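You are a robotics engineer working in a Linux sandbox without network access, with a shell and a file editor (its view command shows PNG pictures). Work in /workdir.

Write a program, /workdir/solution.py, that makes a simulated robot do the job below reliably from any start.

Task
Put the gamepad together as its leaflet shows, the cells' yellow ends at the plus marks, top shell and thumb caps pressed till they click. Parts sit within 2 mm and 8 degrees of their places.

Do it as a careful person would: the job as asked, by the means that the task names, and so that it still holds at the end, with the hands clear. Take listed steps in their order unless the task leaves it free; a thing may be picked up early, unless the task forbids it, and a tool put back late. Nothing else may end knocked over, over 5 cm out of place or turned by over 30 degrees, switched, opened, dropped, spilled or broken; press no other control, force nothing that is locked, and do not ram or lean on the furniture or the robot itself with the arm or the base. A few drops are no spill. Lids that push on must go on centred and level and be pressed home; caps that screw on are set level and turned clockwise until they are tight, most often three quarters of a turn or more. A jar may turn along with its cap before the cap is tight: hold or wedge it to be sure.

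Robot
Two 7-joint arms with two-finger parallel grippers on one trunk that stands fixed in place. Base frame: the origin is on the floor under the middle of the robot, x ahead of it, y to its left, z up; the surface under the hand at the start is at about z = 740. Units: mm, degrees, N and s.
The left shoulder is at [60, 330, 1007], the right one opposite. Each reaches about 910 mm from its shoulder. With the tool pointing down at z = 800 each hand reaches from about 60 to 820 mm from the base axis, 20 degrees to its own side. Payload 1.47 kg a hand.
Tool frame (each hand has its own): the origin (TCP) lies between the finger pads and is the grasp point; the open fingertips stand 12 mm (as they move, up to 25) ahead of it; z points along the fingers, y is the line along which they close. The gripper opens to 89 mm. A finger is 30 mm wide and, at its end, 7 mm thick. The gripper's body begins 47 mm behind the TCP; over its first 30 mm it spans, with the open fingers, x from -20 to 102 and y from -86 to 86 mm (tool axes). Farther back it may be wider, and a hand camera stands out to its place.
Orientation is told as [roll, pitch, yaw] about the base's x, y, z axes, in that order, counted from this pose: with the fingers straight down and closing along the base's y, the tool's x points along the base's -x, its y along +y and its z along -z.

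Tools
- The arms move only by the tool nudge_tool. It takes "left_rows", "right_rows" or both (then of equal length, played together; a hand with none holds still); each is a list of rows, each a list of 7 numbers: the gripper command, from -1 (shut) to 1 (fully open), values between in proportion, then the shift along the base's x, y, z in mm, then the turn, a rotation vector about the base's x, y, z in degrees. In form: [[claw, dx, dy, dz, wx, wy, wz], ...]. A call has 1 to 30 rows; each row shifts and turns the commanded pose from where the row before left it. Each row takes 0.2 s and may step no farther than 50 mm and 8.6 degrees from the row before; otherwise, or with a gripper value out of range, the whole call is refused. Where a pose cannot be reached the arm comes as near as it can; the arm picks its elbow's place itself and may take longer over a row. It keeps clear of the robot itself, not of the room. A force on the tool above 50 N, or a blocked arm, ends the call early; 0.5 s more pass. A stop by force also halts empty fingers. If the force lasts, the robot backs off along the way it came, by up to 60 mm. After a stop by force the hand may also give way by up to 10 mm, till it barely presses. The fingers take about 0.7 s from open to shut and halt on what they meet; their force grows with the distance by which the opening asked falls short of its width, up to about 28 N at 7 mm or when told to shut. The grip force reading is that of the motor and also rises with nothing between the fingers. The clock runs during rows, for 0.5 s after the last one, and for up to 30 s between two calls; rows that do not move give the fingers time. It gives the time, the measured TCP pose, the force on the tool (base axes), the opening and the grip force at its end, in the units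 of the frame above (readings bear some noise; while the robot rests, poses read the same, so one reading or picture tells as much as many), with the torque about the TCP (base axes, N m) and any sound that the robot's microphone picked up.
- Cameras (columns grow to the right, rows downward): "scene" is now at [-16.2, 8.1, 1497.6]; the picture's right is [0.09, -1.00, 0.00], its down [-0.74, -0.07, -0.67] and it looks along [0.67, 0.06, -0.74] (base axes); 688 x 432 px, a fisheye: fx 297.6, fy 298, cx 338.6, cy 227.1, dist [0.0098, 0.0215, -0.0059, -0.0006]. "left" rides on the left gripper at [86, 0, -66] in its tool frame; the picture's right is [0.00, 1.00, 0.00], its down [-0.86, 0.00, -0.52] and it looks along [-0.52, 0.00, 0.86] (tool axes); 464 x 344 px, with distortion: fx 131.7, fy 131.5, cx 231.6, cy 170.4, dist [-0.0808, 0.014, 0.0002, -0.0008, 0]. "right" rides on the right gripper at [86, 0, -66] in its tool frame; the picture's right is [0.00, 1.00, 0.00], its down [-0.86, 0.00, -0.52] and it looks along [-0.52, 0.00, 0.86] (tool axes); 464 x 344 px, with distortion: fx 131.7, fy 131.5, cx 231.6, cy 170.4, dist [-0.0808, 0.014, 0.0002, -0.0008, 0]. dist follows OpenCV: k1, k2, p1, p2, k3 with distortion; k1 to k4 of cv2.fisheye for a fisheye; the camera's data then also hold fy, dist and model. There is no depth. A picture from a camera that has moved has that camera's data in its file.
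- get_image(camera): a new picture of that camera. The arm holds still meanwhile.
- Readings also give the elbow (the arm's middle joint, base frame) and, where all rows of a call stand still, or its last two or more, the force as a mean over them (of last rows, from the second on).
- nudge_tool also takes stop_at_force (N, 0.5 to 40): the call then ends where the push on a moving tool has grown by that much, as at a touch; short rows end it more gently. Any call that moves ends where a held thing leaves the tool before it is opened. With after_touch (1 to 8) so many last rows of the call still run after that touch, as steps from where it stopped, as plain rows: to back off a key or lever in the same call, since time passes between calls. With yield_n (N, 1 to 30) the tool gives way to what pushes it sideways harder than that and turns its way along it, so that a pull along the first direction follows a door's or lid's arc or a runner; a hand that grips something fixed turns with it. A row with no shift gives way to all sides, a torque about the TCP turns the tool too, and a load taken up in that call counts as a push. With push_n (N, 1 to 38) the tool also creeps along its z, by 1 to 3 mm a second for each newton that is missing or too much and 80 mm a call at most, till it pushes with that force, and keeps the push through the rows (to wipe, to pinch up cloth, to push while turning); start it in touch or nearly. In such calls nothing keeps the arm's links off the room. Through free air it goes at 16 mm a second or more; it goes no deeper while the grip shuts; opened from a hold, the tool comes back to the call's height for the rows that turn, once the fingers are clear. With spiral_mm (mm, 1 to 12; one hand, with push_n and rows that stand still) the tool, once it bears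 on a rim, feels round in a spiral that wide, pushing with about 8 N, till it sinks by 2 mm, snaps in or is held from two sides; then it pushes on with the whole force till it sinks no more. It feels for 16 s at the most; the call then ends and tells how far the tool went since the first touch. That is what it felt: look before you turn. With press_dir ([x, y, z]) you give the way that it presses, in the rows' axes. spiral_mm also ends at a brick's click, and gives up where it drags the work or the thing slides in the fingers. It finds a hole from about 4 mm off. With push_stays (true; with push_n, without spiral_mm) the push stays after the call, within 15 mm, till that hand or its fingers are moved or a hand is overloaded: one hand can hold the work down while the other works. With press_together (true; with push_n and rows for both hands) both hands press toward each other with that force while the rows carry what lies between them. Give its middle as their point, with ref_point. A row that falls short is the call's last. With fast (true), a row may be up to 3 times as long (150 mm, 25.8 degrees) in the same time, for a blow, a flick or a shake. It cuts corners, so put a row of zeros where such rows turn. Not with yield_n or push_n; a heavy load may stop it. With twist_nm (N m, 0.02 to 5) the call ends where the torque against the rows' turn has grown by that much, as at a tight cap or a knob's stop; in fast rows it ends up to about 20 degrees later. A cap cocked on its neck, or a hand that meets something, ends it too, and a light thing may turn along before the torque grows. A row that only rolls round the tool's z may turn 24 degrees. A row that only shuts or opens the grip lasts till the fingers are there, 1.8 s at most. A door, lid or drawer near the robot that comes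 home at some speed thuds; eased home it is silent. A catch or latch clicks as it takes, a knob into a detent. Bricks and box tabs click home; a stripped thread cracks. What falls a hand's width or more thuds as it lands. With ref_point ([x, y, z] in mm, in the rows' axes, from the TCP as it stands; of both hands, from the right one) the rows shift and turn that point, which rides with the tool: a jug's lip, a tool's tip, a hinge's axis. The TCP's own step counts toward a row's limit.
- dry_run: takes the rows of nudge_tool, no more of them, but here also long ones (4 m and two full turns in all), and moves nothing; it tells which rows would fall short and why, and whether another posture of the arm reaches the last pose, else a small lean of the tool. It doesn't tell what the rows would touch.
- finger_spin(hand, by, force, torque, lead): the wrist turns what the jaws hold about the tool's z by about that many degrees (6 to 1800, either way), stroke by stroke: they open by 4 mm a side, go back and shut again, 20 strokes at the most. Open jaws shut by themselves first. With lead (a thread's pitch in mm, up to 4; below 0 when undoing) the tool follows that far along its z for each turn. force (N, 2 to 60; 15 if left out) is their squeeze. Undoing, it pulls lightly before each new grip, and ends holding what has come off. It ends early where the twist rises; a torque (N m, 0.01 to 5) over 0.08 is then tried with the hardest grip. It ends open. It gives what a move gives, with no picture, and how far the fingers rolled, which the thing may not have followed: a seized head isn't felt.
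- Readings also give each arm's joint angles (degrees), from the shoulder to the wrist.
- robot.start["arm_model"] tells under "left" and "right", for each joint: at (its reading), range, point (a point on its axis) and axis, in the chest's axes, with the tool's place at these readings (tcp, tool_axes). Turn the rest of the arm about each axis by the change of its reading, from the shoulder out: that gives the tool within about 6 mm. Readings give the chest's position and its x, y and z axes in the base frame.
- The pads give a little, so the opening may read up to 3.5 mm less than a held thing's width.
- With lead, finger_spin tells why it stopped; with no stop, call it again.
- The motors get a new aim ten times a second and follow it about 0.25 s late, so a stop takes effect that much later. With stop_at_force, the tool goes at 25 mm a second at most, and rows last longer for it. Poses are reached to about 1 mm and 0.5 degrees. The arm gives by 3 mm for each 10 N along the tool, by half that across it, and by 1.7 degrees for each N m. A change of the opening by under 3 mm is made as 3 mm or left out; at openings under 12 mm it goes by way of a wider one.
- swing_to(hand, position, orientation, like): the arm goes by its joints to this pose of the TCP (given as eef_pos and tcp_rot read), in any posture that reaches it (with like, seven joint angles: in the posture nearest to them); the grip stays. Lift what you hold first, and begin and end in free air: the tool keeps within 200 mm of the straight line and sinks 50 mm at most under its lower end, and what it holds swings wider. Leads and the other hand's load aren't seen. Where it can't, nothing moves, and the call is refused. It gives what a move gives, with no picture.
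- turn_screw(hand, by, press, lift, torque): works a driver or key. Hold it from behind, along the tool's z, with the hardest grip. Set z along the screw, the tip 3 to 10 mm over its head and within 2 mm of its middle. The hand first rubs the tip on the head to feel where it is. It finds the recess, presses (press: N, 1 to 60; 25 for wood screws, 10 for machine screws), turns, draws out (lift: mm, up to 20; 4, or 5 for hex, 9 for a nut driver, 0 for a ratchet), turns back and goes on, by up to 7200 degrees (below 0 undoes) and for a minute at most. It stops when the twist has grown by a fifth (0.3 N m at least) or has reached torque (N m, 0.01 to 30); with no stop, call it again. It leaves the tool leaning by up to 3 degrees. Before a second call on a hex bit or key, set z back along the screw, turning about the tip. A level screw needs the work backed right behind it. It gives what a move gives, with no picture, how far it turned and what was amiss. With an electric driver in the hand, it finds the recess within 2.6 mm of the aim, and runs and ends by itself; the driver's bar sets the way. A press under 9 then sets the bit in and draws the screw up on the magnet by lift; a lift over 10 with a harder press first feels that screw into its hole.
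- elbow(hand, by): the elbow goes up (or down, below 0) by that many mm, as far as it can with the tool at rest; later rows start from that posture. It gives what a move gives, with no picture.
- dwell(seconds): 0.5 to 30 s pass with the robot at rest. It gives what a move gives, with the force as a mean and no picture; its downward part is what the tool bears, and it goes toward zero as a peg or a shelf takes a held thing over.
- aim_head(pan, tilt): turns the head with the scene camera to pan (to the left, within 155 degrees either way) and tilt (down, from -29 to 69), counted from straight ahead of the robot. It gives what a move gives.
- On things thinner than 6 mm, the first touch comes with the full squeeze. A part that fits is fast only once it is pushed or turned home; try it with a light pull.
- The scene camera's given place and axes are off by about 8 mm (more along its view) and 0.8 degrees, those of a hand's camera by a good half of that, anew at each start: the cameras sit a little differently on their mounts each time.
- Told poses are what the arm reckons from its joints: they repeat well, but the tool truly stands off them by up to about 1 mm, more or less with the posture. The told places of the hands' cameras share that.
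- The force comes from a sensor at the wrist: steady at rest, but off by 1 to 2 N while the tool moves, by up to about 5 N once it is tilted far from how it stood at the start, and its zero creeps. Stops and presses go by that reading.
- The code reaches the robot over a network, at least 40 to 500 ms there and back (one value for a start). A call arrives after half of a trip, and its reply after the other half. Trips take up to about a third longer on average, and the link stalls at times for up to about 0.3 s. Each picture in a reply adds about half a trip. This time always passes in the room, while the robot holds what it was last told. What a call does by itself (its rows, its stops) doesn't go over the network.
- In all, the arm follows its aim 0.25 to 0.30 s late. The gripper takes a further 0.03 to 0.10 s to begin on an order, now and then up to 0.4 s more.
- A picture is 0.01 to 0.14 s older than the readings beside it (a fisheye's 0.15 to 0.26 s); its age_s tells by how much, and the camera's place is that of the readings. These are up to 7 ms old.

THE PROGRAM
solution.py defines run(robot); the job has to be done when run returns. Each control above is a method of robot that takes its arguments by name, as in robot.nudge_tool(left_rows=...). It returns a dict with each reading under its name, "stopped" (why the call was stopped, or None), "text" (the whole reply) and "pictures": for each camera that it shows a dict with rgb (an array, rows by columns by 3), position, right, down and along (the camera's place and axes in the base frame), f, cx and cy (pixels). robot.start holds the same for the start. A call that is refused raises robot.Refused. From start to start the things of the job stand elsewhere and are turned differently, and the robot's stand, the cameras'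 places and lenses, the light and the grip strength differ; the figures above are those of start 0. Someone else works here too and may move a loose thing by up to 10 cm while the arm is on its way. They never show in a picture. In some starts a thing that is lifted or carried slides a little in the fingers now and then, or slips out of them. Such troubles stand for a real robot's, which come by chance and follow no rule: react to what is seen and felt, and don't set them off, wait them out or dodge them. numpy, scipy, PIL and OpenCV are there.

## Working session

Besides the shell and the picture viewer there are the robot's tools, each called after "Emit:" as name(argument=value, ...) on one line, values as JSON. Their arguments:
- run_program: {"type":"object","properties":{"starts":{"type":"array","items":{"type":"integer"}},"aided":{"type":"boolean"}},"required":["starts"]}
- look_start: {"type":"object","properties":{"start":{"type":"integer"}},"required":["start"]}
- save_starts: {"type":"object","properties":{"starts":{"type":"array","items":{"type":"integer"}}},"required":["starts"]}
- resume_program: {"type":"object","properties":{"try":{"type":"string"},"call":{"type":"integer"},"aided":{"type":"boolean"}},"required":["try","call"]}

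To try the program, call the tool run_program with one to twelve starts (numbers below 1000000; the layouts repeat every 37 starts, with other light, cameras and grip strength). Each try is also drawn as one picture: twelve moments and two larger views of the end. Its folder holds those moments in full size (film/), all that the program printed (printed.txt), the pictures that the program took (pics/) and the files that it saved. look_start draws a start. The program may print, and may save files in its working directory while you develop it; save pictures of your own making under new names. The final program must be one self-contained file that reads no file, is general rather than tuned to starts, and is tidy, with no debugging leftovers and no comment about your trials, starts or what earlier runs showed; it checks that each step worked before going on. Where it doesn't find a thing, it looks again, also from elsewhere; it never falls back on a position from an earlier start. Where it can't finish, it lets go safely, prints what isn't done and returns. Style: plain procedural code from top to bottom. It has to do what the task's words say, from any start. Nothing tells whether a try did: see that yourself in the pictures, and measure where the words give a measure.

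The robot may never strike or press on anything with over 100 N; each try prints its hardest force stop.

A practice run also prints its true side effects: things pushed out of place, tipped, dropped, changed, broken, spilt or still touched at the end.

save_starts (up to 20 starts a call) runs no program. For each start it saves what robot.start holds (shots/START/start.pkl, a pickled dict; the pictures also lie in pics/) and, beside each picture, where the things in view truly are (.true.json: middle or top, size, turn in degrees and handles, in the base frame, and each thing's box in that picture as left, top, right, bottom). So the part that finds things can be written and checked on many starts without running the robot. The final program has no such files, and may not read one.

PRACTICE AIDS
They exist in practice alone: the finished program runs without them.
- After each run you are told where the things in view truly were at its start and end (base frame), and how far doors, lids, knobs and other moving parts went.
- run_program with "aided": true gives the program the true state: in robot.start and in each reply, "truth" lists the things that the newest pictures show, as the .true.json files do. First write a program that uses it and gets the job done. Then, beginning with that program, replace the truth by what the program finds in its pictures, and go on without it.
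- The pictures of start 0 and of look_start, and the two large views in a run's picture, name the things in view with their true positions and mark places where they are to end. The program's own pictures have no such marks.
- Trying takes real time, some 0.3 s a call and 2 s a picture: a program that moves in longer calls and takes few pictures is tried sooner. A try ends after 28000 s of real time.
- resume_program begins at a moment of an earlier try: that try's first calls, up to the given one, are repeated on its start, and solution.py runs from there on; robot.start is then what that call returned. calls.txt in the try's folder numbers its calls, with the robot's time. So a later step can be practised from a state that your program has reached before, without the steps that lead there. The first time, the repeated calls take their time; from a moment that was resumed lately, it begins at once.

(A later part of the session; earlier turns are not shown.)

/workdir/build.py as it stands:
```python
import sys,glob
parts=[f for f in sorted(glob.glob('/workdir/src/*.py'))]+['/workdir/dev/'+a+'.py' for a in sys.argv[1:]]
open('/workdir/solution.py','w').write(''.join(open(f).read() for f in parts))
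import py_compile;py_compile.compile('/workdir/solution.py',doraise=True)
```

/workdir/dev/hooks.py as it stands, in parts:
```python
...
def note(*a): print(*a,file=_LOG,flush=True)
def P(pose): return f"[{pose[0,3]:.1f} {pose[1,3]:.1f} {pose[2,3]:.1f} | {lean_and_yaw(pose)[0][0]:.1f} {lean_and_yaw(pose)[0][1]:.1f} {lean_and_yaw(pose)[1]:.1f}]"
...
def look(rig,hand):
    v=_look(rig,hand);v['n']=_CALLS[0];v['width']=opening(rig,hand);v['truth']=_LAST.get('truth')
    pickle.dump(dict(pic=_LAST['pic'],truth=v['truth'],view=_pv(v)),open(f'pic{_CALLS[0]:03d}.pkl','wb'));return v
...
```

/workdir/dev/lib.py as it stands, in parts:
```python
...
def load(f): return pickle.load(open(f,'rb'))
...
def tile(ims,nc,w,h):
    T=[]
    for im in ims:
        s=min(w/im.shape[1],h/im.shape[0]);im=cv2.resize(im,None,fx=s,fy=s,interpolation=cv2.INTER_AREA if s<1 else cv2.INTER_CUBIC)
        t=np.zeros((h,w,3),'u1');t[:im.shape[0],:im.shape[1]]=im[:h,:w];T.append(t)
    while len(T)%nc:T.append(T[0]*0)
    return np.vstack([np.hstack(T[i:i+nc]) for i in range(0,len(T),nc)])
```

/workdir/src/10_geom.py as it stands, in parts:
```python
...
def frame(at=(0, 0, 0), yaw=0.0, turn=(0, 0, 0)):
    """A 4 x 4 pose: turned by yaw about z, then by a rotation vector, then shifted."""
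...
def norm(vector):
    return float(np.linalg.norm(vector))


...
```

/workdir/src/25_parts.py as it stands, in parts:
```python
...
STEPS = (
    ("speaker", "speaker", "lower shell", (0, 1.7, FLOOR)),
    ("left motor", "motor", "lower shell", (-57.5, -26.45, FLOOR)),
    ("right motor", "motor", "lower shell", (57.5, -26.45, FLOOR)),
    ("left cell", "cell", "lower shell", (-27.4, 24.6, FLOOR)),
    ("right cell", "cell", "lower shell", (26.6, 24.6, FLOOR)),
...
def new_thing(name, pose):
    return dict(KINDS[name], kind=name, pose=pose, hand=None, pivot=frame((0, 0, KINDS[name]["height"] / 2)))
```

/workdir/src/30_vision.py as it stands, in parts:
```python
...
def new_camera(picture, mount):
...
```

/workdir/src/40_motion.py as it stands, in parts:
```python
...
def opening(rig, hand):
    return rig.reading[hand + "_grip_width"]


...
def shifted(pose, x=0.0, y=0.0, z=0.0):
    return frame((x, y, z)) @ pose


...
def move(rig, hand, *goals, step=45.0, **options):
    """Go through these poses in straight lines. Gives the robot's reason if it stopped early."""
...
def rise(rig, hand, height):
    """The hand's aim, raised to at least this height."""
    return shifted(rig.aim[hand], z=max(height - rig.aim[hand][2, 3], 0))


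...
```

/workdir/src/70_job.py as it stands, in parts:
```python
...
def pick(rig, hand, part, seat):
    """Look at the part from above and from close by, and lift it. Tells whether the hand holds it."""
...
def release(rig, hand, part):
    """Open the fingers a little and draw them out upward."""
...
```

```bash
cd /workdir/runs && for r in 010_* 011_* 020_*; do echo -n "$r "; grep -A8 "STEP speaker" $r/log.txt | grep -E "^  c[0-9]+ " | sed -n 2p | cut -c1-100; done; for k in "left motor" "left cell" "left stick" "direction" "menu" "button" "left cap"; do echo $k; for r in 020_*; do grep -A8 "STEP $k" $r/log.txt | grep -E "^  c[0-9]+ " | sed -n 2p | awk '{printf "%s %s; ", $4, $12}'; done; echo; done
```

```text
010_start2 010_start3 010_start4 011_start10   c49 [580.1 207.9 772.9 | -0.2 0.0 166.2] F[-0.5, -0.1, 0.6] w17.3  
011_start2   c49 [591.6 193.7 771.8 | 0.0 0.0 -168.1] F[-0.1, 0.3, 0.4] w17.6  
011_start21   c49 [690.1 212.4 773.3 | 0.1 -0.0 176.9] F[0.0, -0.1, 0.4] w17.2  
011_start7   c49 [688.3 143.4 773.1 | -0.0 -0.1 177.9] F[0.0, 0.4, 0.2] w17.1  
020_start13   c49 [632.5 177.4 771.7 | -0.2 -0.0 161.8] F[0.2, -0.3, 0.2] w17.7  
020_start17   c49 [566.3 281.5 772.6 | 0.0 0.0 176.8] F[0.5, 0.3, 0.4] w17.0  
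020_start21   c49 [690.1 212.3 771.7 | -0.1 -0.1 177.2] F[0.2, 0.0, 0.3] w17.6  
020_start25   c49 [658.7 96.6 772.4 | -0.4 -4.0 175.0] F[0.2, -0.1, -0.2] w17.2  
020_start30   c49 [603.5 295.7 771.5 | 0.2 0.1 175.0] F[0.0, 0.0, 0.2] w17.6  
020_start4   c49 [685.6 176.1 771.7 | -0.1 -0.1 -179.1] F[0.0, 0.1, 0.3] w17.6  
left motor
775.5 w19.7; 776.0 w19.6; 776.0 w19.6; 775.8 w19.5; 775.5 w19.6; 776.0 w19.5; 
left cell
773.5 w10.4; 773.7 w10.4; 773.7 w10.4; 773.7 w10.6; 773.7 w10.4; 773.9 w10.5; 
left stick
775.2 w17.7; 774.7 w17.8; 773.8 w17.6; 774.7 w17.5; 774.8 w17.6; 774.0 w18.1; 
direction
776.9 w22.9; 777.1 w22.9; 777.3 w22.8; 776.6 w22.8; 776.6 w22.8; 776.8 w22.9; 
menu
775.9 w6.1; 776.7 w5.9; 776.4 w6.0; 776.1 w5.9; 776.0 w6.0; 776.1 w6.1; 
button
777.2 w18.8; 777.5 w18.9; 777.5 w18.8; 777.0 w18.8; 777.3 w18.8; 776.7 w18.9; 
left cap
776.2 w18.0; 776.2 w18.1; 776.7 w18.0; 776.0 w18.2; 776.1 w18.1; grep: 010_start2/log.txt: No such file or directory
grep: 010_start3/log.txt: No such file or directory
grep: 010_start4/log.txt: No such file or directory
```

```bash
cd /workdir/dev && cat > res.py <<'E'
from types import SimpleNamespace
def tpose(t): return frame((*t['centre'][:2],t['foot_top_z'][0]),t['yaw'])
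def restore(robot,run,call):
    import glob
    run=glob.glob(f'/workdir/runs/{run}*')[0]
    s=pickle.load(open(f'{run}/state{call:03d}.pkl','rb'));_CALLS[0]=call
    rig=SimpleNamespace(robot=robot,reading=robot.start,claw=s['claw'],camera={},built={},aim=s['aim'],zero=s['zero'],working=s['working'],clicked=False)
    for f in sorted(glob.glob(run+'/pic*.pkl')):
        p=pickle.load(open(f,'rb'));h=p['view']['hand']
        if h not in rig.camera: rig.camera[h]=new_camera(p['pic'],s['mount'][h])
        if len(rig.camera)==2: break
    for n,(k,pose) in s['built'].items(): rig.built[n]=new_thing(k,pose)
    return rig
E
cat > spk.py <<'E'
def run(robot):
    rig=restore(robot,'020_start17',43);hand='left';host=rig.built['lower shell'];at=(564.8,282.1)
    for h in (1.0,2.0,2.8,3.5,4.3):
        part=new_thing('speaker',frame((*at,744),-93));part['hold']=(0,2,h)
        ok=pick(rig,hand,part,host['pose']@frame(STEPS[0][3]));base=rig.aim[hand].copy();w=[opening(rig,hand)]
        z0=base[2,3]-12
        for k in range(8):
            if move(rig,hand,shifted(base,30,-30,5),shifted(base,-30,30,0),base,step=22): break
            w.append(opening(rig,hand))
        v=look(rig,hand);t=[t for t in v['truth'] if t['name']=='speaker'][0]
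        note('DEPTH',h,ok,round(z0-25.3-744,1),w,t,P(v['tool']))
        if opening(rig,hand)<10: break
        move(rig,hand,shifted(base,z=-13),step=1,stop_at_force=3);release(rig,hand,part)
        at=part['pose'][:2,3]
E
cd .. && python3 build.py hooks res spk
```

```text
(no output)
```

Emit:
resume_program(try="020_start17", call=43, aided=true)

```text
start 17: the program ran to its end; ended at 233 s after 89 calls; force stops 1, the hardest at 50 N; side effects: none; picture: runs/021_start17/film.png
truly, at the start (base frame, mm): rumble motor middle [601.0, 306.0, 754.0], turned -93.0 degrees; battery cell middle [531.0, 284.0, 749.0], turned -93.0 degrees; rumble motor middle [598.0, 254.0, 754.0], turned -93.0 degrees; battery cell middle [491.0, 286.0, 749.0], turned -93.0 degrees; gamepad board middle [707.0, 245.0, 755.0], turned -82.0 degrees; plug-in stick module middle [652.0, -85.0, 756.0], turned -99.0 degrees; plug-in stick module middle [643.0, -139.0, 756.0], turned -99.0 degrees; direction pad middle [531.0, -67.0, 754.0], turned -99.0 degrees; button pad middle [523.0, -120.0, 755.0], turned -99.0 degrees; menu key strip middle [586.0, -102.0, 754.0], turned -99.0 degrees; top shell middle [698.0, 82.0, 751.0], turned -89.0 degrees; red thumb cap middle [715.0, -96.0, 751.0], turned -99.0 degrees; red thumb cap middle [707.0, -147.0, 751.0], turned -99.0 degrees; lock ring middle [542.0, -771.0, 773.0], turned -90.0 degrees; handheld middle [530.0, -855.0, 760.0], turned -90.0 degrees; lower shell middle [530.0, 80.0, 758.0], turned -90.0 degrees
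truly, at the end (base frame, mm): rumble motor middle [603.0, 305.0, 754.0], turned -92.0 degrees; battery cell middle [534.0, 282.0, 749.0], turned -92.0 degrees; rumble motor middle [614.0, 244.0, 754.0], turned -107.0 degrees; battery cell middle [494.0, 284.0, 749.0], turned -92.0 degrees; speaker middle [574.0, 274.0, 749.0], turned -80.0 degrees; gamepad board middle [707.0, 245.0, 755.0], turned -82.0 degrees; direction pad middle [531.0, -67.0, 754.0], turned -99.0 degrees; button pad middle [523.0, -120.0, 755.0], turned -99.0 degrees; top shell middle [698.0, 82.0, 751.0], turned -89.0 degrees; inner parts tray middle [546.0, 282.0, 744.0], turned -92.0 degrees; board rest middle [706.0, 246.0, 746.0], turned -82.0 degrees; green plug middle [491.0, -225.0, 746.0], turned 180.0 degrees; lower shell middle [530.0, 80.0, 758.0], turned -90.0 degrees; yellow plug middle [534.0, -225.0, 746.0], turned 180.0 degrees; red plug middle [577.0, -225.0, 746.0], turned 180.0 degrees; blue plug middle [620.0, -225.0, 746.0], turned 180.0 degrees
```

```bash
cd /workdir/runs && cut -c1-330 021_start17/log.txt
```

```text
   fit001 0.82 speaker [565.3 281.6 744.0 | 0.0 0.0 -93.0] d[0.5, 0.5, -0.0, 0.0, 0.0, -0.0]
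   fit002 0.80 speaker [565.1 281.6 744.4 | 0.0 0.0 -93.0] d[-0.1, -0.2, 0.4, 0.0, 0.0, -0.0]
  c48 [567.3 281.0 769.9 | 0.1 0.1 177.0] F[0.1, 0.2, 0.1] w28.9 {'stop_at_force': 5} 
  c49 [567.3 281.6 770.8 | 0.1 -0.0 177.0] F[0.1, -0.1, 0.1] w17.8  
  c56 [591.0 258.0 788.8 | 0.1 -0.0 177.0] F[-0.5, 0.6, 1.3] w17.0  stopped in row 4 (left hand): the force on the tool passed its limit at 50 N (the readings are from after the stop); the commanded pose is now the measured one
DEPTH 1.0 True 1.5 [17.8, 17.0, 17.0, 17.0, 17.0, 17.0] {'name': 'speaker', 'centre': [589.0, 258.0, 765.0], 'size': [18.0, 18.0, 10.0], 'yaw': -92.0, 'tilt': 1, 'foot_top_z': [760.0, 770.0]} [591.0 258.0 788.8 | 0.1 -0.0 177.0]
  c58 [589.8 259.2 788.3 | 0.1 -0.0 177.0] F[-0.5, 0.2, 1.3] w17.0 {'stop_at_force': 3} stopped in row 7 (left hand): touch
  c59 [590.3 258.5 787.1 | 0.1 -0.0 176.9] F[-0.2, -0.1, -0.2] w21.8  
   fit003 0.76 speaker [588.2 261.9 744.0 | 0.0 0.0 -93.0] d[-2.6, 0.5, -0.0, 0.0, 0.0, -0.0]
   fit004 0.60 speaker [588.1 261.9 744.2 | 0.0 0.0 -93.0] d[0.0, -0.1, 0.2, 0.0, 0.0, -0.0]
  c65 [591.0 261.3 782.2 | 0.1 -0.0 177.0] F[-0.4, 0.0, 0.7] w28.9 {'stop_at_force': 5} stopped in row 3 (left hand): touch
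DEPTH 2.0 False 0.9 [28.9, 28.9, 28.9, 28.9, 28.9, 28.9, 28.9, 28.9, 28.9] {'name': 'speaker', 'centre': [589.0, 262.0, 749.0], 'size': [18.0, 18.0, 10.0], 'yaw': -91.0, 'tilt': 0, 'foot_top_z': [744.0, 754.0]} [591.2 261.3 783.2 | 0.2 -0.0 176.9]
  c75 [591.1 261.1 782.3 | 0.1 -0.0 176.9] F[-0.4, 0.1, 0.6] w28.9 {'stop_at_force': 3} stopped in row 5 (left hand): touch
  c76 [591.0 261.1 782.3 | 0.1 -0.0 176.9] F[-0.1, 0.0, -0.1] w34.0  
   fit005 0.77 speaker [589.1 261.8 744.0 | 0.0 0.0 -93.0] d[0.1, 1.0, -0.0, 0.0, 0.0, -0.0]
   fit006 0.58 speaker [589.0 261.8 744.1 | 0.0 0.0 -93.0] d[-0.0, -0.1, 0.1, 0.0, 0.0, -0.0]
  c82 [591.3 262.1 782.2 | 0.1 -0.0 176.9] F[-0.2, 0.0, 0.3] w28.9 {'stop_at_force': 5} stopped in row 3 (left hand): touch
DEPTH 2.8 False 0.9 [28.9, 28.9, 28.9, 28.9, 28.9, 28.9, 28.9, 28.9, 28.9] {'name': 'speaker', 'centre': [575.0, 273.0, 749.0], 'size': [18.0, 18.0, 10.0], 'yaw': -79.0, 'tilt': 0, 'foot_top_z': [744.0, 754.0]} [591.5 262.5 782.6 | -0.1 0.1 177.1]
  c92 [591.5 262.4 782.5 | -0.2 0.1 177.1] F[-0.5, 0.3, 0.8] w28.9 {'stop_at_force': 3} stopped in row 4 (left hand): touch
  c93 [591.5 262.4 782.4 | -0.2 0.1 177.1] F[0.1, 0.1, 0.1] w34.0  
   fit007 0.85 speaker [574.7 273.4 744.0 | 0.0 0.0 -93.0] d[-10.8, -14.9, -0.0, 0.0, 0.0, -0.0]
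   fit008 0.83 speaker [574.6 273.4 744.2 | 0.0 0.0 -93.0] d[-0.0, -0.1, 0.2, 0.0, 0.0, -0.0]
  c99 [576.7 273.6 772.8 | 0.4 -0.2 177.1] F[-0.1, 0.1, -0.1] w28.9 {'stop_at_force': 5} 
  c100 [576.7 273.5 772.9 | -0.1 -0.2 177.1] F[0.2, -0.2, -0.1] w17.0  
DEPTH 3.5 True 3.6 [17.0, 17.0, 17.0, 17.0, 17.0, 17.0, 17.0, 17.0, 17.0] {'name': 'speaker', 'centre': [574.0, 273.0, 762.0], 'size': [18.0, 18.0, 10.0], 'yaw': -80.0, 'tilt': 1, 'foot_top_z': [757.0, 767.0]} [576.2 273.1 785.5 | -0.0 -0.1 177.0]
  c111 [576.5 273.8 773.2 | -0.0 -0.1 177.0] F[0.0, -0.1, 0.0] w17.0 {'stop_at_force': 3} 
  c112 [576.4 273.8 773.1 | -0.0 -0.1 177.0] F[0.1, -0.1, 0.0] w21.8  
   fit009 0.83 speaker [574.4 273.5 744.0 | 0.0 0.0 -93.0] d[0.4, 0.0, -0.0, 0.0, 0.0, -0.0]
   fit010 0.81 speaker [574.2 273.6 744.3 | 0.0 0.0 -93.0] d[-0.1, -0.1, 0.3, 0.0, 0.0, -0.0]
  c118 [576.6 273.5 774.1 | -0.0 -0.1 177.0] F[0.0, 0.0, -0.2] w28.9 {'stop_at_force': 5} 
  c119 [576.6 273.6 774.2 | -0.0 -0.1 177.0] F[-0.2, 0.1, 0.1] w17.0  
DEPTH 4.3 True 4.8 [17.0, 17.0, 17.0, 17.0, 17.0, 17.0, 17.0, 17.0, 17.0] {'name': 'speaker', 'centre': [574.0, 274.0, 762.0], 'size': [18.0, 18.0, 10.0], 'yaw': -80.0, 'tilt': 0, 'foot_top_z': [757.0, 767.0]} [576.5 273.8 786.8 | 0.1 -0.0 176.9]
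  c130 [576.4 273.5 774.4 | 0.1 -0.0 176.9] F[-0.1, 0.1, -0.1] w17.0 {'stop_at_force': 3} 
  c131 [576.4 273.5 774.4 | 0.1 -0.0 176.9] F[0.2, 0.0, 0.1] w21.5  
```

```bash
cd /workdir/dev && cat > spk.py <<'E'
def run(robot):
    rig=restore(robot,'020_start17',43);hand='left';host=rig.built['lower shell'];at=(564.8,282.1)
    part=new_thing('speaker',frame((*at,744),-93))
    ok=pick(rig,hand,part,host['pose']@frame(STEPS[0][3]));base=rise(rig,hand,803)
    move(rig,hand,base,step=22)
    for k in range(60):
        s=move(rig,hand,shifted(base,-1.5*min(k%20,20-k%20),-20*min(k%20,20-k%20)),step=22)
        v=look(rig,hand);t=[t for t in v['truth'] if t['name']=='speaker'][0]
        note(k,rig.reading['time_s'],opening(rig,hand),rig.reading['left_grasp_force'],(np.subtract(t['centre'],v['tool'][:3,3])).round(1),t['tilt'],t['yaw'])
        if opening(rig,hand)<10: break
E
cd .. && python3 build.py hooks res spk
```

```text
(no output)
```

Emit:
resume_program(try="020_start17", call=43, aided=true)

```text
start 17: the program ran to its end; ended at 131 s after 74 calls; force stops 0; side effects: none; picture: runs/022_start17/film.png
truly, at the start (base frame, mm): rumble motor middle [601.0, 306.0, 754.0], turned -93.0 degrees; battery cell middle [531.0, 284.0, 749.0], turned -93.0 degrees; rumble motor middle [598.0, 254.0, 754.0], turned -93.0 degrees; battery cell middle [491.0, 286.0, 749.0], turned -93.0 degrees; gamepad board middle [707.0, 245.0, 755.0], turned -82.0 degrees; plug-in stick module middle [652.0, -85.0, 756.0], turned -99.0 degrees; plug-in stick module middle [643.0, -139.0, 756.0], turned -99.0 degrees; direction pad middle [531.0, -67.0, 754.0], turned -99.0 degrees; button pad middle [523.0, -120.0, 755.0], turned -99.0 degrees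; menu key strip middle [586.0, -102.0, 754.0], turned -99.0 degrees; top shell middle [698.0, 82.0, 751.0], turned -89.0 degrees; red thumb cap middle [715.0, -96.0, 751.0], turned -99.0 degrees; red thumb cap middle [707.0, -147.0, 751.0], turned -99.0 degrees; lock ring middle [542.0, -771.0, 773.0], turned -90.0 degrees; handheld middle [530.0, -855.0, 760.0], turned -90.0 degrees; lower shell middle [530.0, 80.0, 758.0], turned -90.0 degrees
truly, at the end (base frame, mm): rumble motor middle [601.0, 306.0, 754.0], turned -93.0 degrees; battery cell middle [531.0, 284.0, 749.0], turned -93.0 degrees; rumble motor middle [598.0, 254.0, 754.0], turned -93.0 degrees; battery cell middle [491.0, 286.0, 749.0], turned -93.0 degrees; speaker middle [555.0, 110.0, 756.0], turned 88.0 degrees; gamepad board middle [707.0, 245.0, 755.0], turned -82.0 degrees; plug-in stick module middle [652.0, -85.0, 756.0], turned -99.0 degrees; direction pad middle [531.0, -67.0, 754.0], turned -99.0 degrees; button pad middle [523.0, -120.0, 755.0], turned -99.0 degrees; menu key strip middle [586.0, -102.0, 754.0], turned -99.0 degrees; top shell middle [698.0, 82.0, 751.0], turned -89.0 degrees; lower shell middle [530.0, 80.0, 758.0], turned -90.0 degrees; inner parts tray middle [543.0, 283.0, 744.0], turned -93.0 degrees; green plug middle [491.0, -225.0, 746.0], turned 180.0 degrees; board rest middle [706.0, 246.0, 746.0], turned -82.0 degrees; yellow plug middle [534.0, -225.0, 746.0], turned 180.0 degrees
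```

```bash
cd /workdir/runs && cut -c1-200 022_start17/log.txt | head -40; tail -3 022_start17/log.txt
```

```text
   fit001 0.81 speaker [565.2 281.6 744.0 | 0.0 0.0 -93.0] d[0.5, 0.5, -0.0, 0.0, 0.0, -0.0]
   fit002 0.80 speaker [565.1 281.6 744.4 | 0.0 0.0 -93.0] d[-0.0, -0.2, 0.4, 0.0, 0.0, -0.0]
  c48 [567.3 281.5 772.4 | 0.1 -0.0 176.9] F[0.4, 0.0, -0.5] w28.9 {'stop_at_force': 5} 
  c49 [567.2 281.9 772.3 | 0.1 -0.0 177.0] F[0.1, -0.1, -0.1] w17.0  
0 90.3 17.0 27.8 [ -1.9   0.2 -23. ] 0 -93.0
1 91.5 17.0 27.4 [ -2.2   0.  -23.7] 0 -93.0
2 92.7 17.0 27.8 [ -2.   -0.1 -22.9] 0 -93.0
3 93.9 17.0 27.6 [ -2.2  -0.5 -22.8] 0 -93.0
4 95.2 17.0 27.5 [ -1.8   0.  -23.1] 0 -93.0
5 96.5 17.0 27.7 [ -2.    0.2 -25.3] 1 -92.0
6 97.7 17.0 27.8 [ -2.2   0.2 -25. ] 1 -92.0
7 98.9 17.0 27.5 [ -2.1   1.1 -25.3] 1 -92.0
8 100.2 17.0 27.5 [ -2.1  -0.5 -25.1] 1 -92.0
9 101.4 17.0 27.7 [ -2.1  -0.2 -24.8] 1 -92.0
10 102.8 17.0 27.8 [ -1.6   0.2 -24.8] 1 -93.0
11 104.0 17.0 28.1 [ -2.1  -0.4 -24.8] 1 -93.0
12 105.3 17.0 27.9 [ -1.9   0.6 -24.6] 1 -93.0
13 106.5 17.0 27.4 [ -1.9  -0.5 -25.3] 1 -93.0
14 107.9 17.0 27.8 [ -2.3  -0.3 -25.1] 1 -93.0
15 109.2 17.0 28.0 [ -1.6  -0.5 -25.2] 1 -93.0
16 110.4 17.0 28.2 [ -1.6  -0.5 -24.6] 1 -93.0
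17 111.6 17.0 27.9 [ -1.6   0.  -24.6] 1 -93.0
18 112.8 17.0 27.7 [ -1.9   0.5 -24.8] 1 -93.0
19 114.1 17.0 27.8 [ -1.9   0.1 -24.6] 1 -92.0
20 115.3 17.0 27.8 [ -2.2  -0.4 -24.9] 1 -93.0
21 116.5 17.0 27.8 [ -2.3   0.3 -24.7] 1 -93.0
22 117.7 17.0 27.6 [ -1.8   0.1 -24.5] 1 -93.0
23 119.0 17.0 28.2 [ -2.   0. -25.] 1 -93.0
24 120.2 17.0 27.9 [ -2.1  -0.2 -25. ] 1 -93.0
25 121.4 17.0 27.6 [ -1.8  -0.4 -24.3] 1 -93.0
26 122.7 17.0 27.8 [ -1.7   0.2 -24.7] 1 -92.0
27 124.0 17.0 27.8 [ -1.8   0.4 -24.3] 1 -92.0
28 125.2 17.0 28.2 [ -1.8   0.  -24.2] 1 -92.0
29 126.5 17.0 27.3 [ -2.4  -0.1 -24.8] 1 -92.0
30 127.9 17.0 28.2 [ -2.6  -0.4 -24.7] 1 -93.0
31 129.2 17.0 28.2 [ -1.6   0.1 -24.4] 1 -93.0
  c116 [555.0 121.7 802.7 | 0.0 0.4 177.1] F[-0.3, 0.2, 0.3] w0.0  stopped in row 2 (left hand): the held thing left the tool; the commanded pose is now the measured one
32 130.5 0.0 22.4 [  0.  -11.7 -46.7] 180 88.0
31 129.2 17.0 28.2 [ -1.6   0.1 -24.4] 1 -93.0
  c116 [555.0 121.7 802.7 | 0.0 0.4 177.1] F[-0.3, 0.2, 0.3] w0.0  stopped in row 2 (left hand): the held thing left the tool; the commanded pose is now the measured one
32 130.5 0.0 22.4 [  0.  -11.7 -46.7] 180 88.0
```

```bash
cd /workdir/dev && export OMP_NUM_THREADS=1 OPENBLAS_NUM_THREADS=1 && python3 inhand.py 1.5 020 011 2>&1 | cut -c1-120 | awk '{k=$1" "$3" "$4; if(k!=p) print; p=k}' | head -70
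```

```text
20_start13 048 direction pad [ 1.9  0.3 -0.6] tilt 1 yaw 0.0 w 22.9
20_start13 069 thumb cap [0.9 0.5 1.5] tilt 1 yaw -90.0 w 18.0
20_start17 045 direction pad [-1.3 -0.7  0.5] tilt 0 yaw 0.0 w 22.9
20_start17 050 menu strip [-1.3 -0.   1.5] tilt 1 yaw -89.0 w 5.9
20_start17 066 thumb cap [-1.  -0.8  1.2] tilt 0 yaw -88.0 w 18.1
20_start21 013 motor [-1.9  0.4 -0. ] tilt 0 yaw -92.0 w 19.6
20_start21 035 board [-1.2  0.7  2. ] tilt 3 yaw -90.0 w 48.0
20_start21 055 menu strip [-0.4  0.3  1.6] tilt 0 yaw -90.0 w 6.0
20_start25 053 board [0.5 0.7 3.5] tilt 3 yaw -90.0 w 49.2
20_start25 085 top shell [-0.7  0.7  0.6] tilt 3 yaw -89.0 w 60.7
20_start30 030 cell [-0.3 -0.4 -0.2] tilt 3 yaw -90.0 w 10.4
20_start30 040 stick module [ 0.3  1.5 -0.1] tilt 1 yaw -90.0 w 17.6
020_start4 018 motor [-1.5 -0.4  0.3] tilt 0 yaw -93.0 w 19.5
020_start4 023 cell [-1.6 -0.3  0.3] tilt 5 yaw -89.0 w 10.5
020_start4 033 board [-1.6 -0.2 -1. ] tilt 0 yaw -90.0 w 49.1
11_start10 013 motor [-0.9 -0.4  1.1] tilt 0 yaw -92.0 w 19.7
11_start10 028 cell [-0.6 -0.1 -0.1] tilt 3 yaw -90.0 w 10.5
11_start10 038 stick module [-1.3  0.2 -1.3] tilt 10 yaw -89.0 w 16.5
011_start2 018 motor [ 0.  -0.1  1.6] tilt 0 yaw -91.0 w 19.9
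011_start2 028 cell [ 0.4 -0.2  0.2] tilt 5 yaw -90.0 w 10.5
011_start2 038 stick module [-0.4 -0.1 -0.3] tilt 5 yaw -91.0 w 16.4
011_start2 068 thumb cap [-1.2  0.   1.3] tilt 0 yaw -90.0 w 18.1
11_start21 020 cell [-0.8  0.2 -0.2] tilt 3 yaw -90.0 w 10.4
11_start21 030 board [-0.8  1.1  1.3] tilt 0 yaw -90.0 w 48.8
11_start21 055 button pad [ 0.5  0.1 -2. ] tilt 0 yaw -90.0 w 18.8
011_start7 008 speaker [0.6 0.4 0.4] tilt 4 yaw -90.0 w 17.1
011_start7 013 motor [-1.4 -0.1  1.6] tilt 0 yaw -93.0 w 19.6
011_start7 033 board [-1.9  0.5  0.5] tilt 0 yaw -90.0 w 49.3
011_start7 038 stick module [ 0.7  1.5 -0.2] tilt 0 yaw -90.0 w 17.8
011_start7 053 menu strip [0.2 0.4 1.5] tilt 0 yaw -90.0 w 5.9
011_start7 073 thumb cap [-0.4 -0.7  0.6] tilt 4 yaw -90.0 w 18.5
speaker 8 [0.5 0.1 0.3] [0.3 0.6 0.4]
motor 21 [-0.6 -0.1  0.3] [0.5 0.3 0.5]
cell 21 [-0.3  0.1  0.1] [0.5 0.4 0.5]
board 11 [-0.6  0.1  0.6] [0.8 0.5 1.1]
stick module 20 [-0.2  0.9 -0.1] [0.6 0.6 0.5]
direction pad 10 [-0.2  0.2 -0.2] [0.8 0.5 0.5]
menu strip 10 [-0.1  0.3  0.7] [0.5 0.2 0.6]
button pad 11 [-0.1  0.1  0.3] [0.6 0.6 0.7]
top shell 11 [ 0.2  0.2 -0.5] [0.6 0.5 0.4]
thumb cap 38 [-0.4  0.1  0.2] [0.7 0.4 0.5]
```

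```bash
cd /workdir/dev && cat > spk.py <<'E'
def run(robot):
    rig=restore(robot,'020_start17',43);hand='left';host=rig.built['lower shell']
    for kd,nm,at,hold,st in (('motor','rumble motor',(598,254),(0,0,6.5),1),('speaker','speaker',(564.8,282.1),(0,0,0.8),0),('cell','battery cell',(531,284),None,3)):
        part=new_thing(kd,frame((*at,744),-93))
        if hold: part['hold']=hold
        ok=pick(rig,hand,part,host['pose']@frame(STEPS[st][3]));g=shifted(rig.aim[hand],z=-12);base=rise(rig,hand,812)
        move(rig,hand,base,step=22);o=[]
        for k in range(14):
            s=move(rig,hand,shifted(base,-10,-180),base,step=22)
            v=look(rig,hand);t=min([t for t in v['truth'] if t['name']==nm],key=lambda t:norm(t['centre']-v['tool'][:3,3]))
            note(kd,k,rig.reading['time_s'],opening(rig,hand),(np.subtract(t['centre'],v['tool'][:3,3])).round(1),t['tilt'],t['yaw'])
            if opening(rig,hand)<5: break
        move(rig,hand,base);move(rig,hand,shifted(g,z=8));move(rig,hand,g,step=1,stop_at_force=3);release(rig,hand,part)
E
cd .. && python3 build.py hooks res spk
```

```text
(no output)
```

Emit:
resume_program(try="020_start17", call=43, aided=true)

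```text
start 17: the program ran to its end; ended at 327 s after 123 calls; force stops 0; side effects: none; picture: runs/023_start17/film.png
truly, at the start (base frame, mm): rumble motor middle [601.0, 306.0, 754.0], turned -93.0 degrees; battery cell middle [531.0, 284.0, 749.0], turned -93.0 degrees; rumble motor middle [598.0, 254.0, 754.0], turned -93.0 degrees; battery cell middle [491.0, 286.0, 749.0], turned -93.0 degrees; gamepad board middle [707.0, 245.0, 755.0], turned -82.0 degrees; plug-in stick module middle [652.0, -85.0, 756.0], turned -99.0 degrees; plug-in stick module middle [643.0, -139.0, 756.0], turned -99.0 degrees; direction pad middle [531.0, -67.0, 754.0], turned -99.0 degrees; button pad middle [523.0, -120.0, 755.0], turned -99.0 degrees; menu key strip middle [586.0, -102.0, 754.0], turned -99.0 degrees; top shell middle [698.0, 82.0, 751.0], turned -89.0 degrees; red thumb cap middle [715.0, -96.0, 751.0], turned -99.0 degrees; red thumb cap middle [707.0, -147.0, 751.0], turned -99.0 degrees; lock ring middle [542.0, -771.0, 773.0], turned -90.0 degrees; handheld middle [530.0, -855.0, 760.0], turned -90.0 degrees; lower shell middle [530.0, 80.0, 758.0], turned -90.0 degrees
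truly, at the end (base frame, mm): rumble motor middle [601.0, 306.0, 754.0], turned -93.0 degrees; battery cell middle [531.0, 285.0, 749.0], turned -93.0 degrees; rumble motor middle [598.0, 254.0, 754.0], turned -97.0 degrees; battery cell middle [491.0, 286.0, 749.0], turned -93.0 degrees; speaker middle [565.0, 283.0, 749.0], turned -93.0 degrees; gamepad board middle [707.0, 245.0, 755.0], turned -82.0 degrees; direction pad middle [531.0, -67.0, 754.0], turned -99.0 degrees; button pad middle [523.0, -120.0, 755.0], turned -99.0 degrees; top shell middle [698.0, 82.0, 751.0], turned -89.0 degrees; inner parts tray middle [543.0, 283.0, 744.0], turned -93.0 degrees; board rest middle [706.0, 246.0, 746.0], turned -82.0 degrees; green plug middle [491.0, -225.0, 746.0], turned 180.0 degrees; lower shell middle [530.0, 80.0, 758.0], turned -90.0 degrees; yellow plug middle [534.0, -225.0, 746.0], turned 180.0 degrees; red plug middle [577.0, -225.0, 746.0], turned 180.0 degrees; blue plug middle [620.0, -225.0, 746.0], turned 180.0 degrees
```

```bash
cd /workdir/runs && grep -v "fit0" 023_start17/log.txt | cut -c1-130
```

```text
  c48 [597.5 254.7 775.2 | -0.0 -0.1 87.7] F[0.1, 0.1, -0.1] w30.7 {'stop_at_force': 5} 
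  c49 [597.4 254.8 775.2 | -0.0 -0.1 87.7] F[0.2, 0.0, 0.1] w20.0  
motor 0 93.1 20.0 [  0.5  -0.7 -21.2] 0 -93.0
motor 1 97.8 20.0 [  0.6  -0.5 -21.5] 0 -93.0
motor 2 102.4 20.0 [ -0.1  -0.6 -20.8] 0 -93.0
motor 3 107.0 20.0 [  0.4  -0.9 -20.8] 0 -93.0
motor 4 111.7 20.0 [  0.2  -0.4 -21. ] 0 -93.0
motor 5 116.3 20.0 [  0.6  -0.7 -21.5] 0 -93.0
motor 6 120.9 20.0 [  0.3  -1.2 -21.6] 0 -93.0
motor 7 125.6 20.0 [  0.1  -0.6 -21.5] 0 -93.0
motor 8 130.2 19.6 [  0.3  -0.4 -21.7] 0 -97.0
motor 9 134.8 19.6 [ -0.2  -0.4 -21.6] 0 -97.0
motor 10 139.5 19.6 [  0.2  -0.5 -21.3] 0 -97.0
motor 11 144.1 19.6 [  0.6  -0.9 -22. ] 0 -97.0
motor 12 148.7 19.6 [ -0.3  -0.4 -21.3] 0 -97.0
motor 13 153.3 19.6 [  0.5  -0.6 -21.6] 0 -97.0
  c82 [597.6 254.4 775.5 | -0.0 -0.1 87.7] F[0.2, 0.0, 0.0] w19.6 {'stop_at_force': 3} 
  c83 [597.6 254.4 775.5 | -0.0 -0.1 87.7] F[0.0, -0.1, 0.2] w24.4  
  c89 [564.6 281.8 770.5 | -0.1 -0.2 177.2] F[0.3, 0.0, 0.1] w28.5 {'stop_at_force': 5} 
  c90 [564.7 281.7 770.6 | -0.1 -0.3 177.2] F[0.1, -0.4, 0.2] w17.8  
speaker 0 176.2 17.8 [  0.7   0.3 -22.1] 0 -93.0
speaker 1 180.8 17.8 [  0.4   0.  -21.8] 0 -93.0
speaker 2 185.4 17.8 [  0.1  -0.2 -21.9] 0 -93.0
speaker 3 190.1 17.8 [  0.9   0.  -21.9] 0 -93.0
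speaker 4 194.7 17.8 [  0.9   0.2 -21.1] 0 -93.0
speaker 5 199.5 17.8 [  0.2  -0.6 -21.4] 0 -93.0
speaker 6 204.1 17.8 [  0.5   0.3 -22.1] 0 -93.0
speaker 7 208.8 17.8 [  0.5  -0.2 -21.4] 0 -93.0
speaker 8 213.5 17.8 [ -0.1   0.  -21.7] 0 -93.0
speaker 9 218.1 17.8 [  0.4   0.4 -21.5] 0 -93.0
speaker 10 222.8 17.8 [  0.2   0.  -21.5] 0 -93.0
speaker 11 227.4 17.8 [ -0.3   0.3 -22. ] 0 -93.0
speaker 12 232.0 17.0 [  0.   -0.5 -24.7] 4 -93.0
speaker 13 236.7 17.0 [  0.3   0.5 -25. ] 4 -93.0
  c123 [565.2 282.5 774.2 | 0.0 0.0 177.0] F[0.2, 0.1, -0.1] w17.0 {'stop_at_force': 3} stopped in row 7 (left hand): touch
  c124 [565.2 282.5 774.2 | 0.0 0.0 177.0] F[-0.1, 0.1, -0.2] w21.8  
  c130 [531.0 282.9 773.6 | -14.9 0.9 87.5] F[0.0, -0.3, -0.6] w21.8 {'stop_at_force': 5} 
  c131 [530.9 282.9 773.6 | -14.9 0.9 87.5] F[0.4, -0.2, -0.7] w10.4  
cell 0 259.1 10.4 [ -0.3   0.4 -25. ] 0 -93.0
cell 1 263.7 10.4 [ -0.2   0.7 -24.2] 1 -93.0
cell 2 268.3 10.4 [  0.1   0.8 -25. ] 1 -93.0
cell 3 272.9 10.4 [  0.    0.9 -24.7] 1 -93.0
cell 4 277.5 10.4 [  0.3   0.6 -24.3] 0 -93.0
cell 5 282.1 10.4 [  0.    0.3 -24.2] 0 -93.0
cell 6 286.8 10.4 [ -0.3   1.2 -25. ] 0 -93.0
cell 7 291.4 10.4 [  0.    0.7 -24.2] 0 -93.0
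cell 8 296.2 10.4 [ -0.1   1.  -25. ] 2 -93.0
cell 9 300.8 10.4 [  0.2   0.7 -25.7] 3 -93.0
cell 10 305.5 10.4 [  0.    0.5 -25.8] 5 -93.0
cell 11 310.2 10.4 [ -0.2   0.7 -26.1] 5 -93.0
cell 12 314.8 10.4 [  0.    0.7 -25.5] 5 -93.0
cell 13 319.4 10.4 [ -0.1   0.9 -25.8] 5 -93.0
  c164 [531.0 283.7 775.8 | -15.0 0.9 87.4] F[0.2, -0.1, -0.3] w10.4 {'stop_at_force': 3} stopped in row 9 (left hand): touch
  c165 [531.0 283.7 775.8 | -15.0 0.9 87.4] F[0.0, 0.0, -0.2] w15.2  
```

```bash
cd /workdir/dev && export OMP_NUM_THREADS=1 OPENBLAS_NUM_THREADS=1
cat > t7.py <<'E'
from lib import *
ims=[]
for run in ('020_start4','020_start25'):
    for f in sorted(glob.glob(f'/workdir/runs/{run}/pic*.pkl')):
        d=load(f);v=d['view'];c=(v['tool']@v['mount'])[:3,3]
        if c[2]>945 and len(ims)<(3 if run=='020_start4' else 6):
            if run=='020_start25' and v['hand']=='right': continue
            print(f,c.round(),P(v['tool']));ims.append(d['pic']['rgb'][:250,:,::-1])
cv2.imwrite('a.png',tile(ims,3,464,250))
E
python3 t7.py
```

```text
/workdir/runs/020_start4/pic004.pkl [ 640. -219.  955.] [640.60 -306.30 889.60 | -0.10 -0.20 -90.00]
/workdir/runs/020_start4/pic006.pkl [640. -89. 955.] [640.20 -176.30 889.90 | -0.10 -0.20 -90.00]
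/workdir/runs/020_start4/pic008.pkl [640.  41. 955.] [640.50 -46.30 889.80 | -0.10 -0.20 -90.00]
/workdir/runs/020_start25/pic025.pkl [640. 219. 955.] [640.30 306.60 887.90 | 0.10 -0.00 90.00]
/workdir/runs/020_start25/pic027.pkl [640.  89. 955.] [639.90 176.60 888.30 | 0.10 -0.10 90.00]
/workdir/runs/020_start25/pic029.pkl [640. -40. 955.] [639.80 47.10 888.00 | 0.10 -0.00 89.90]
```

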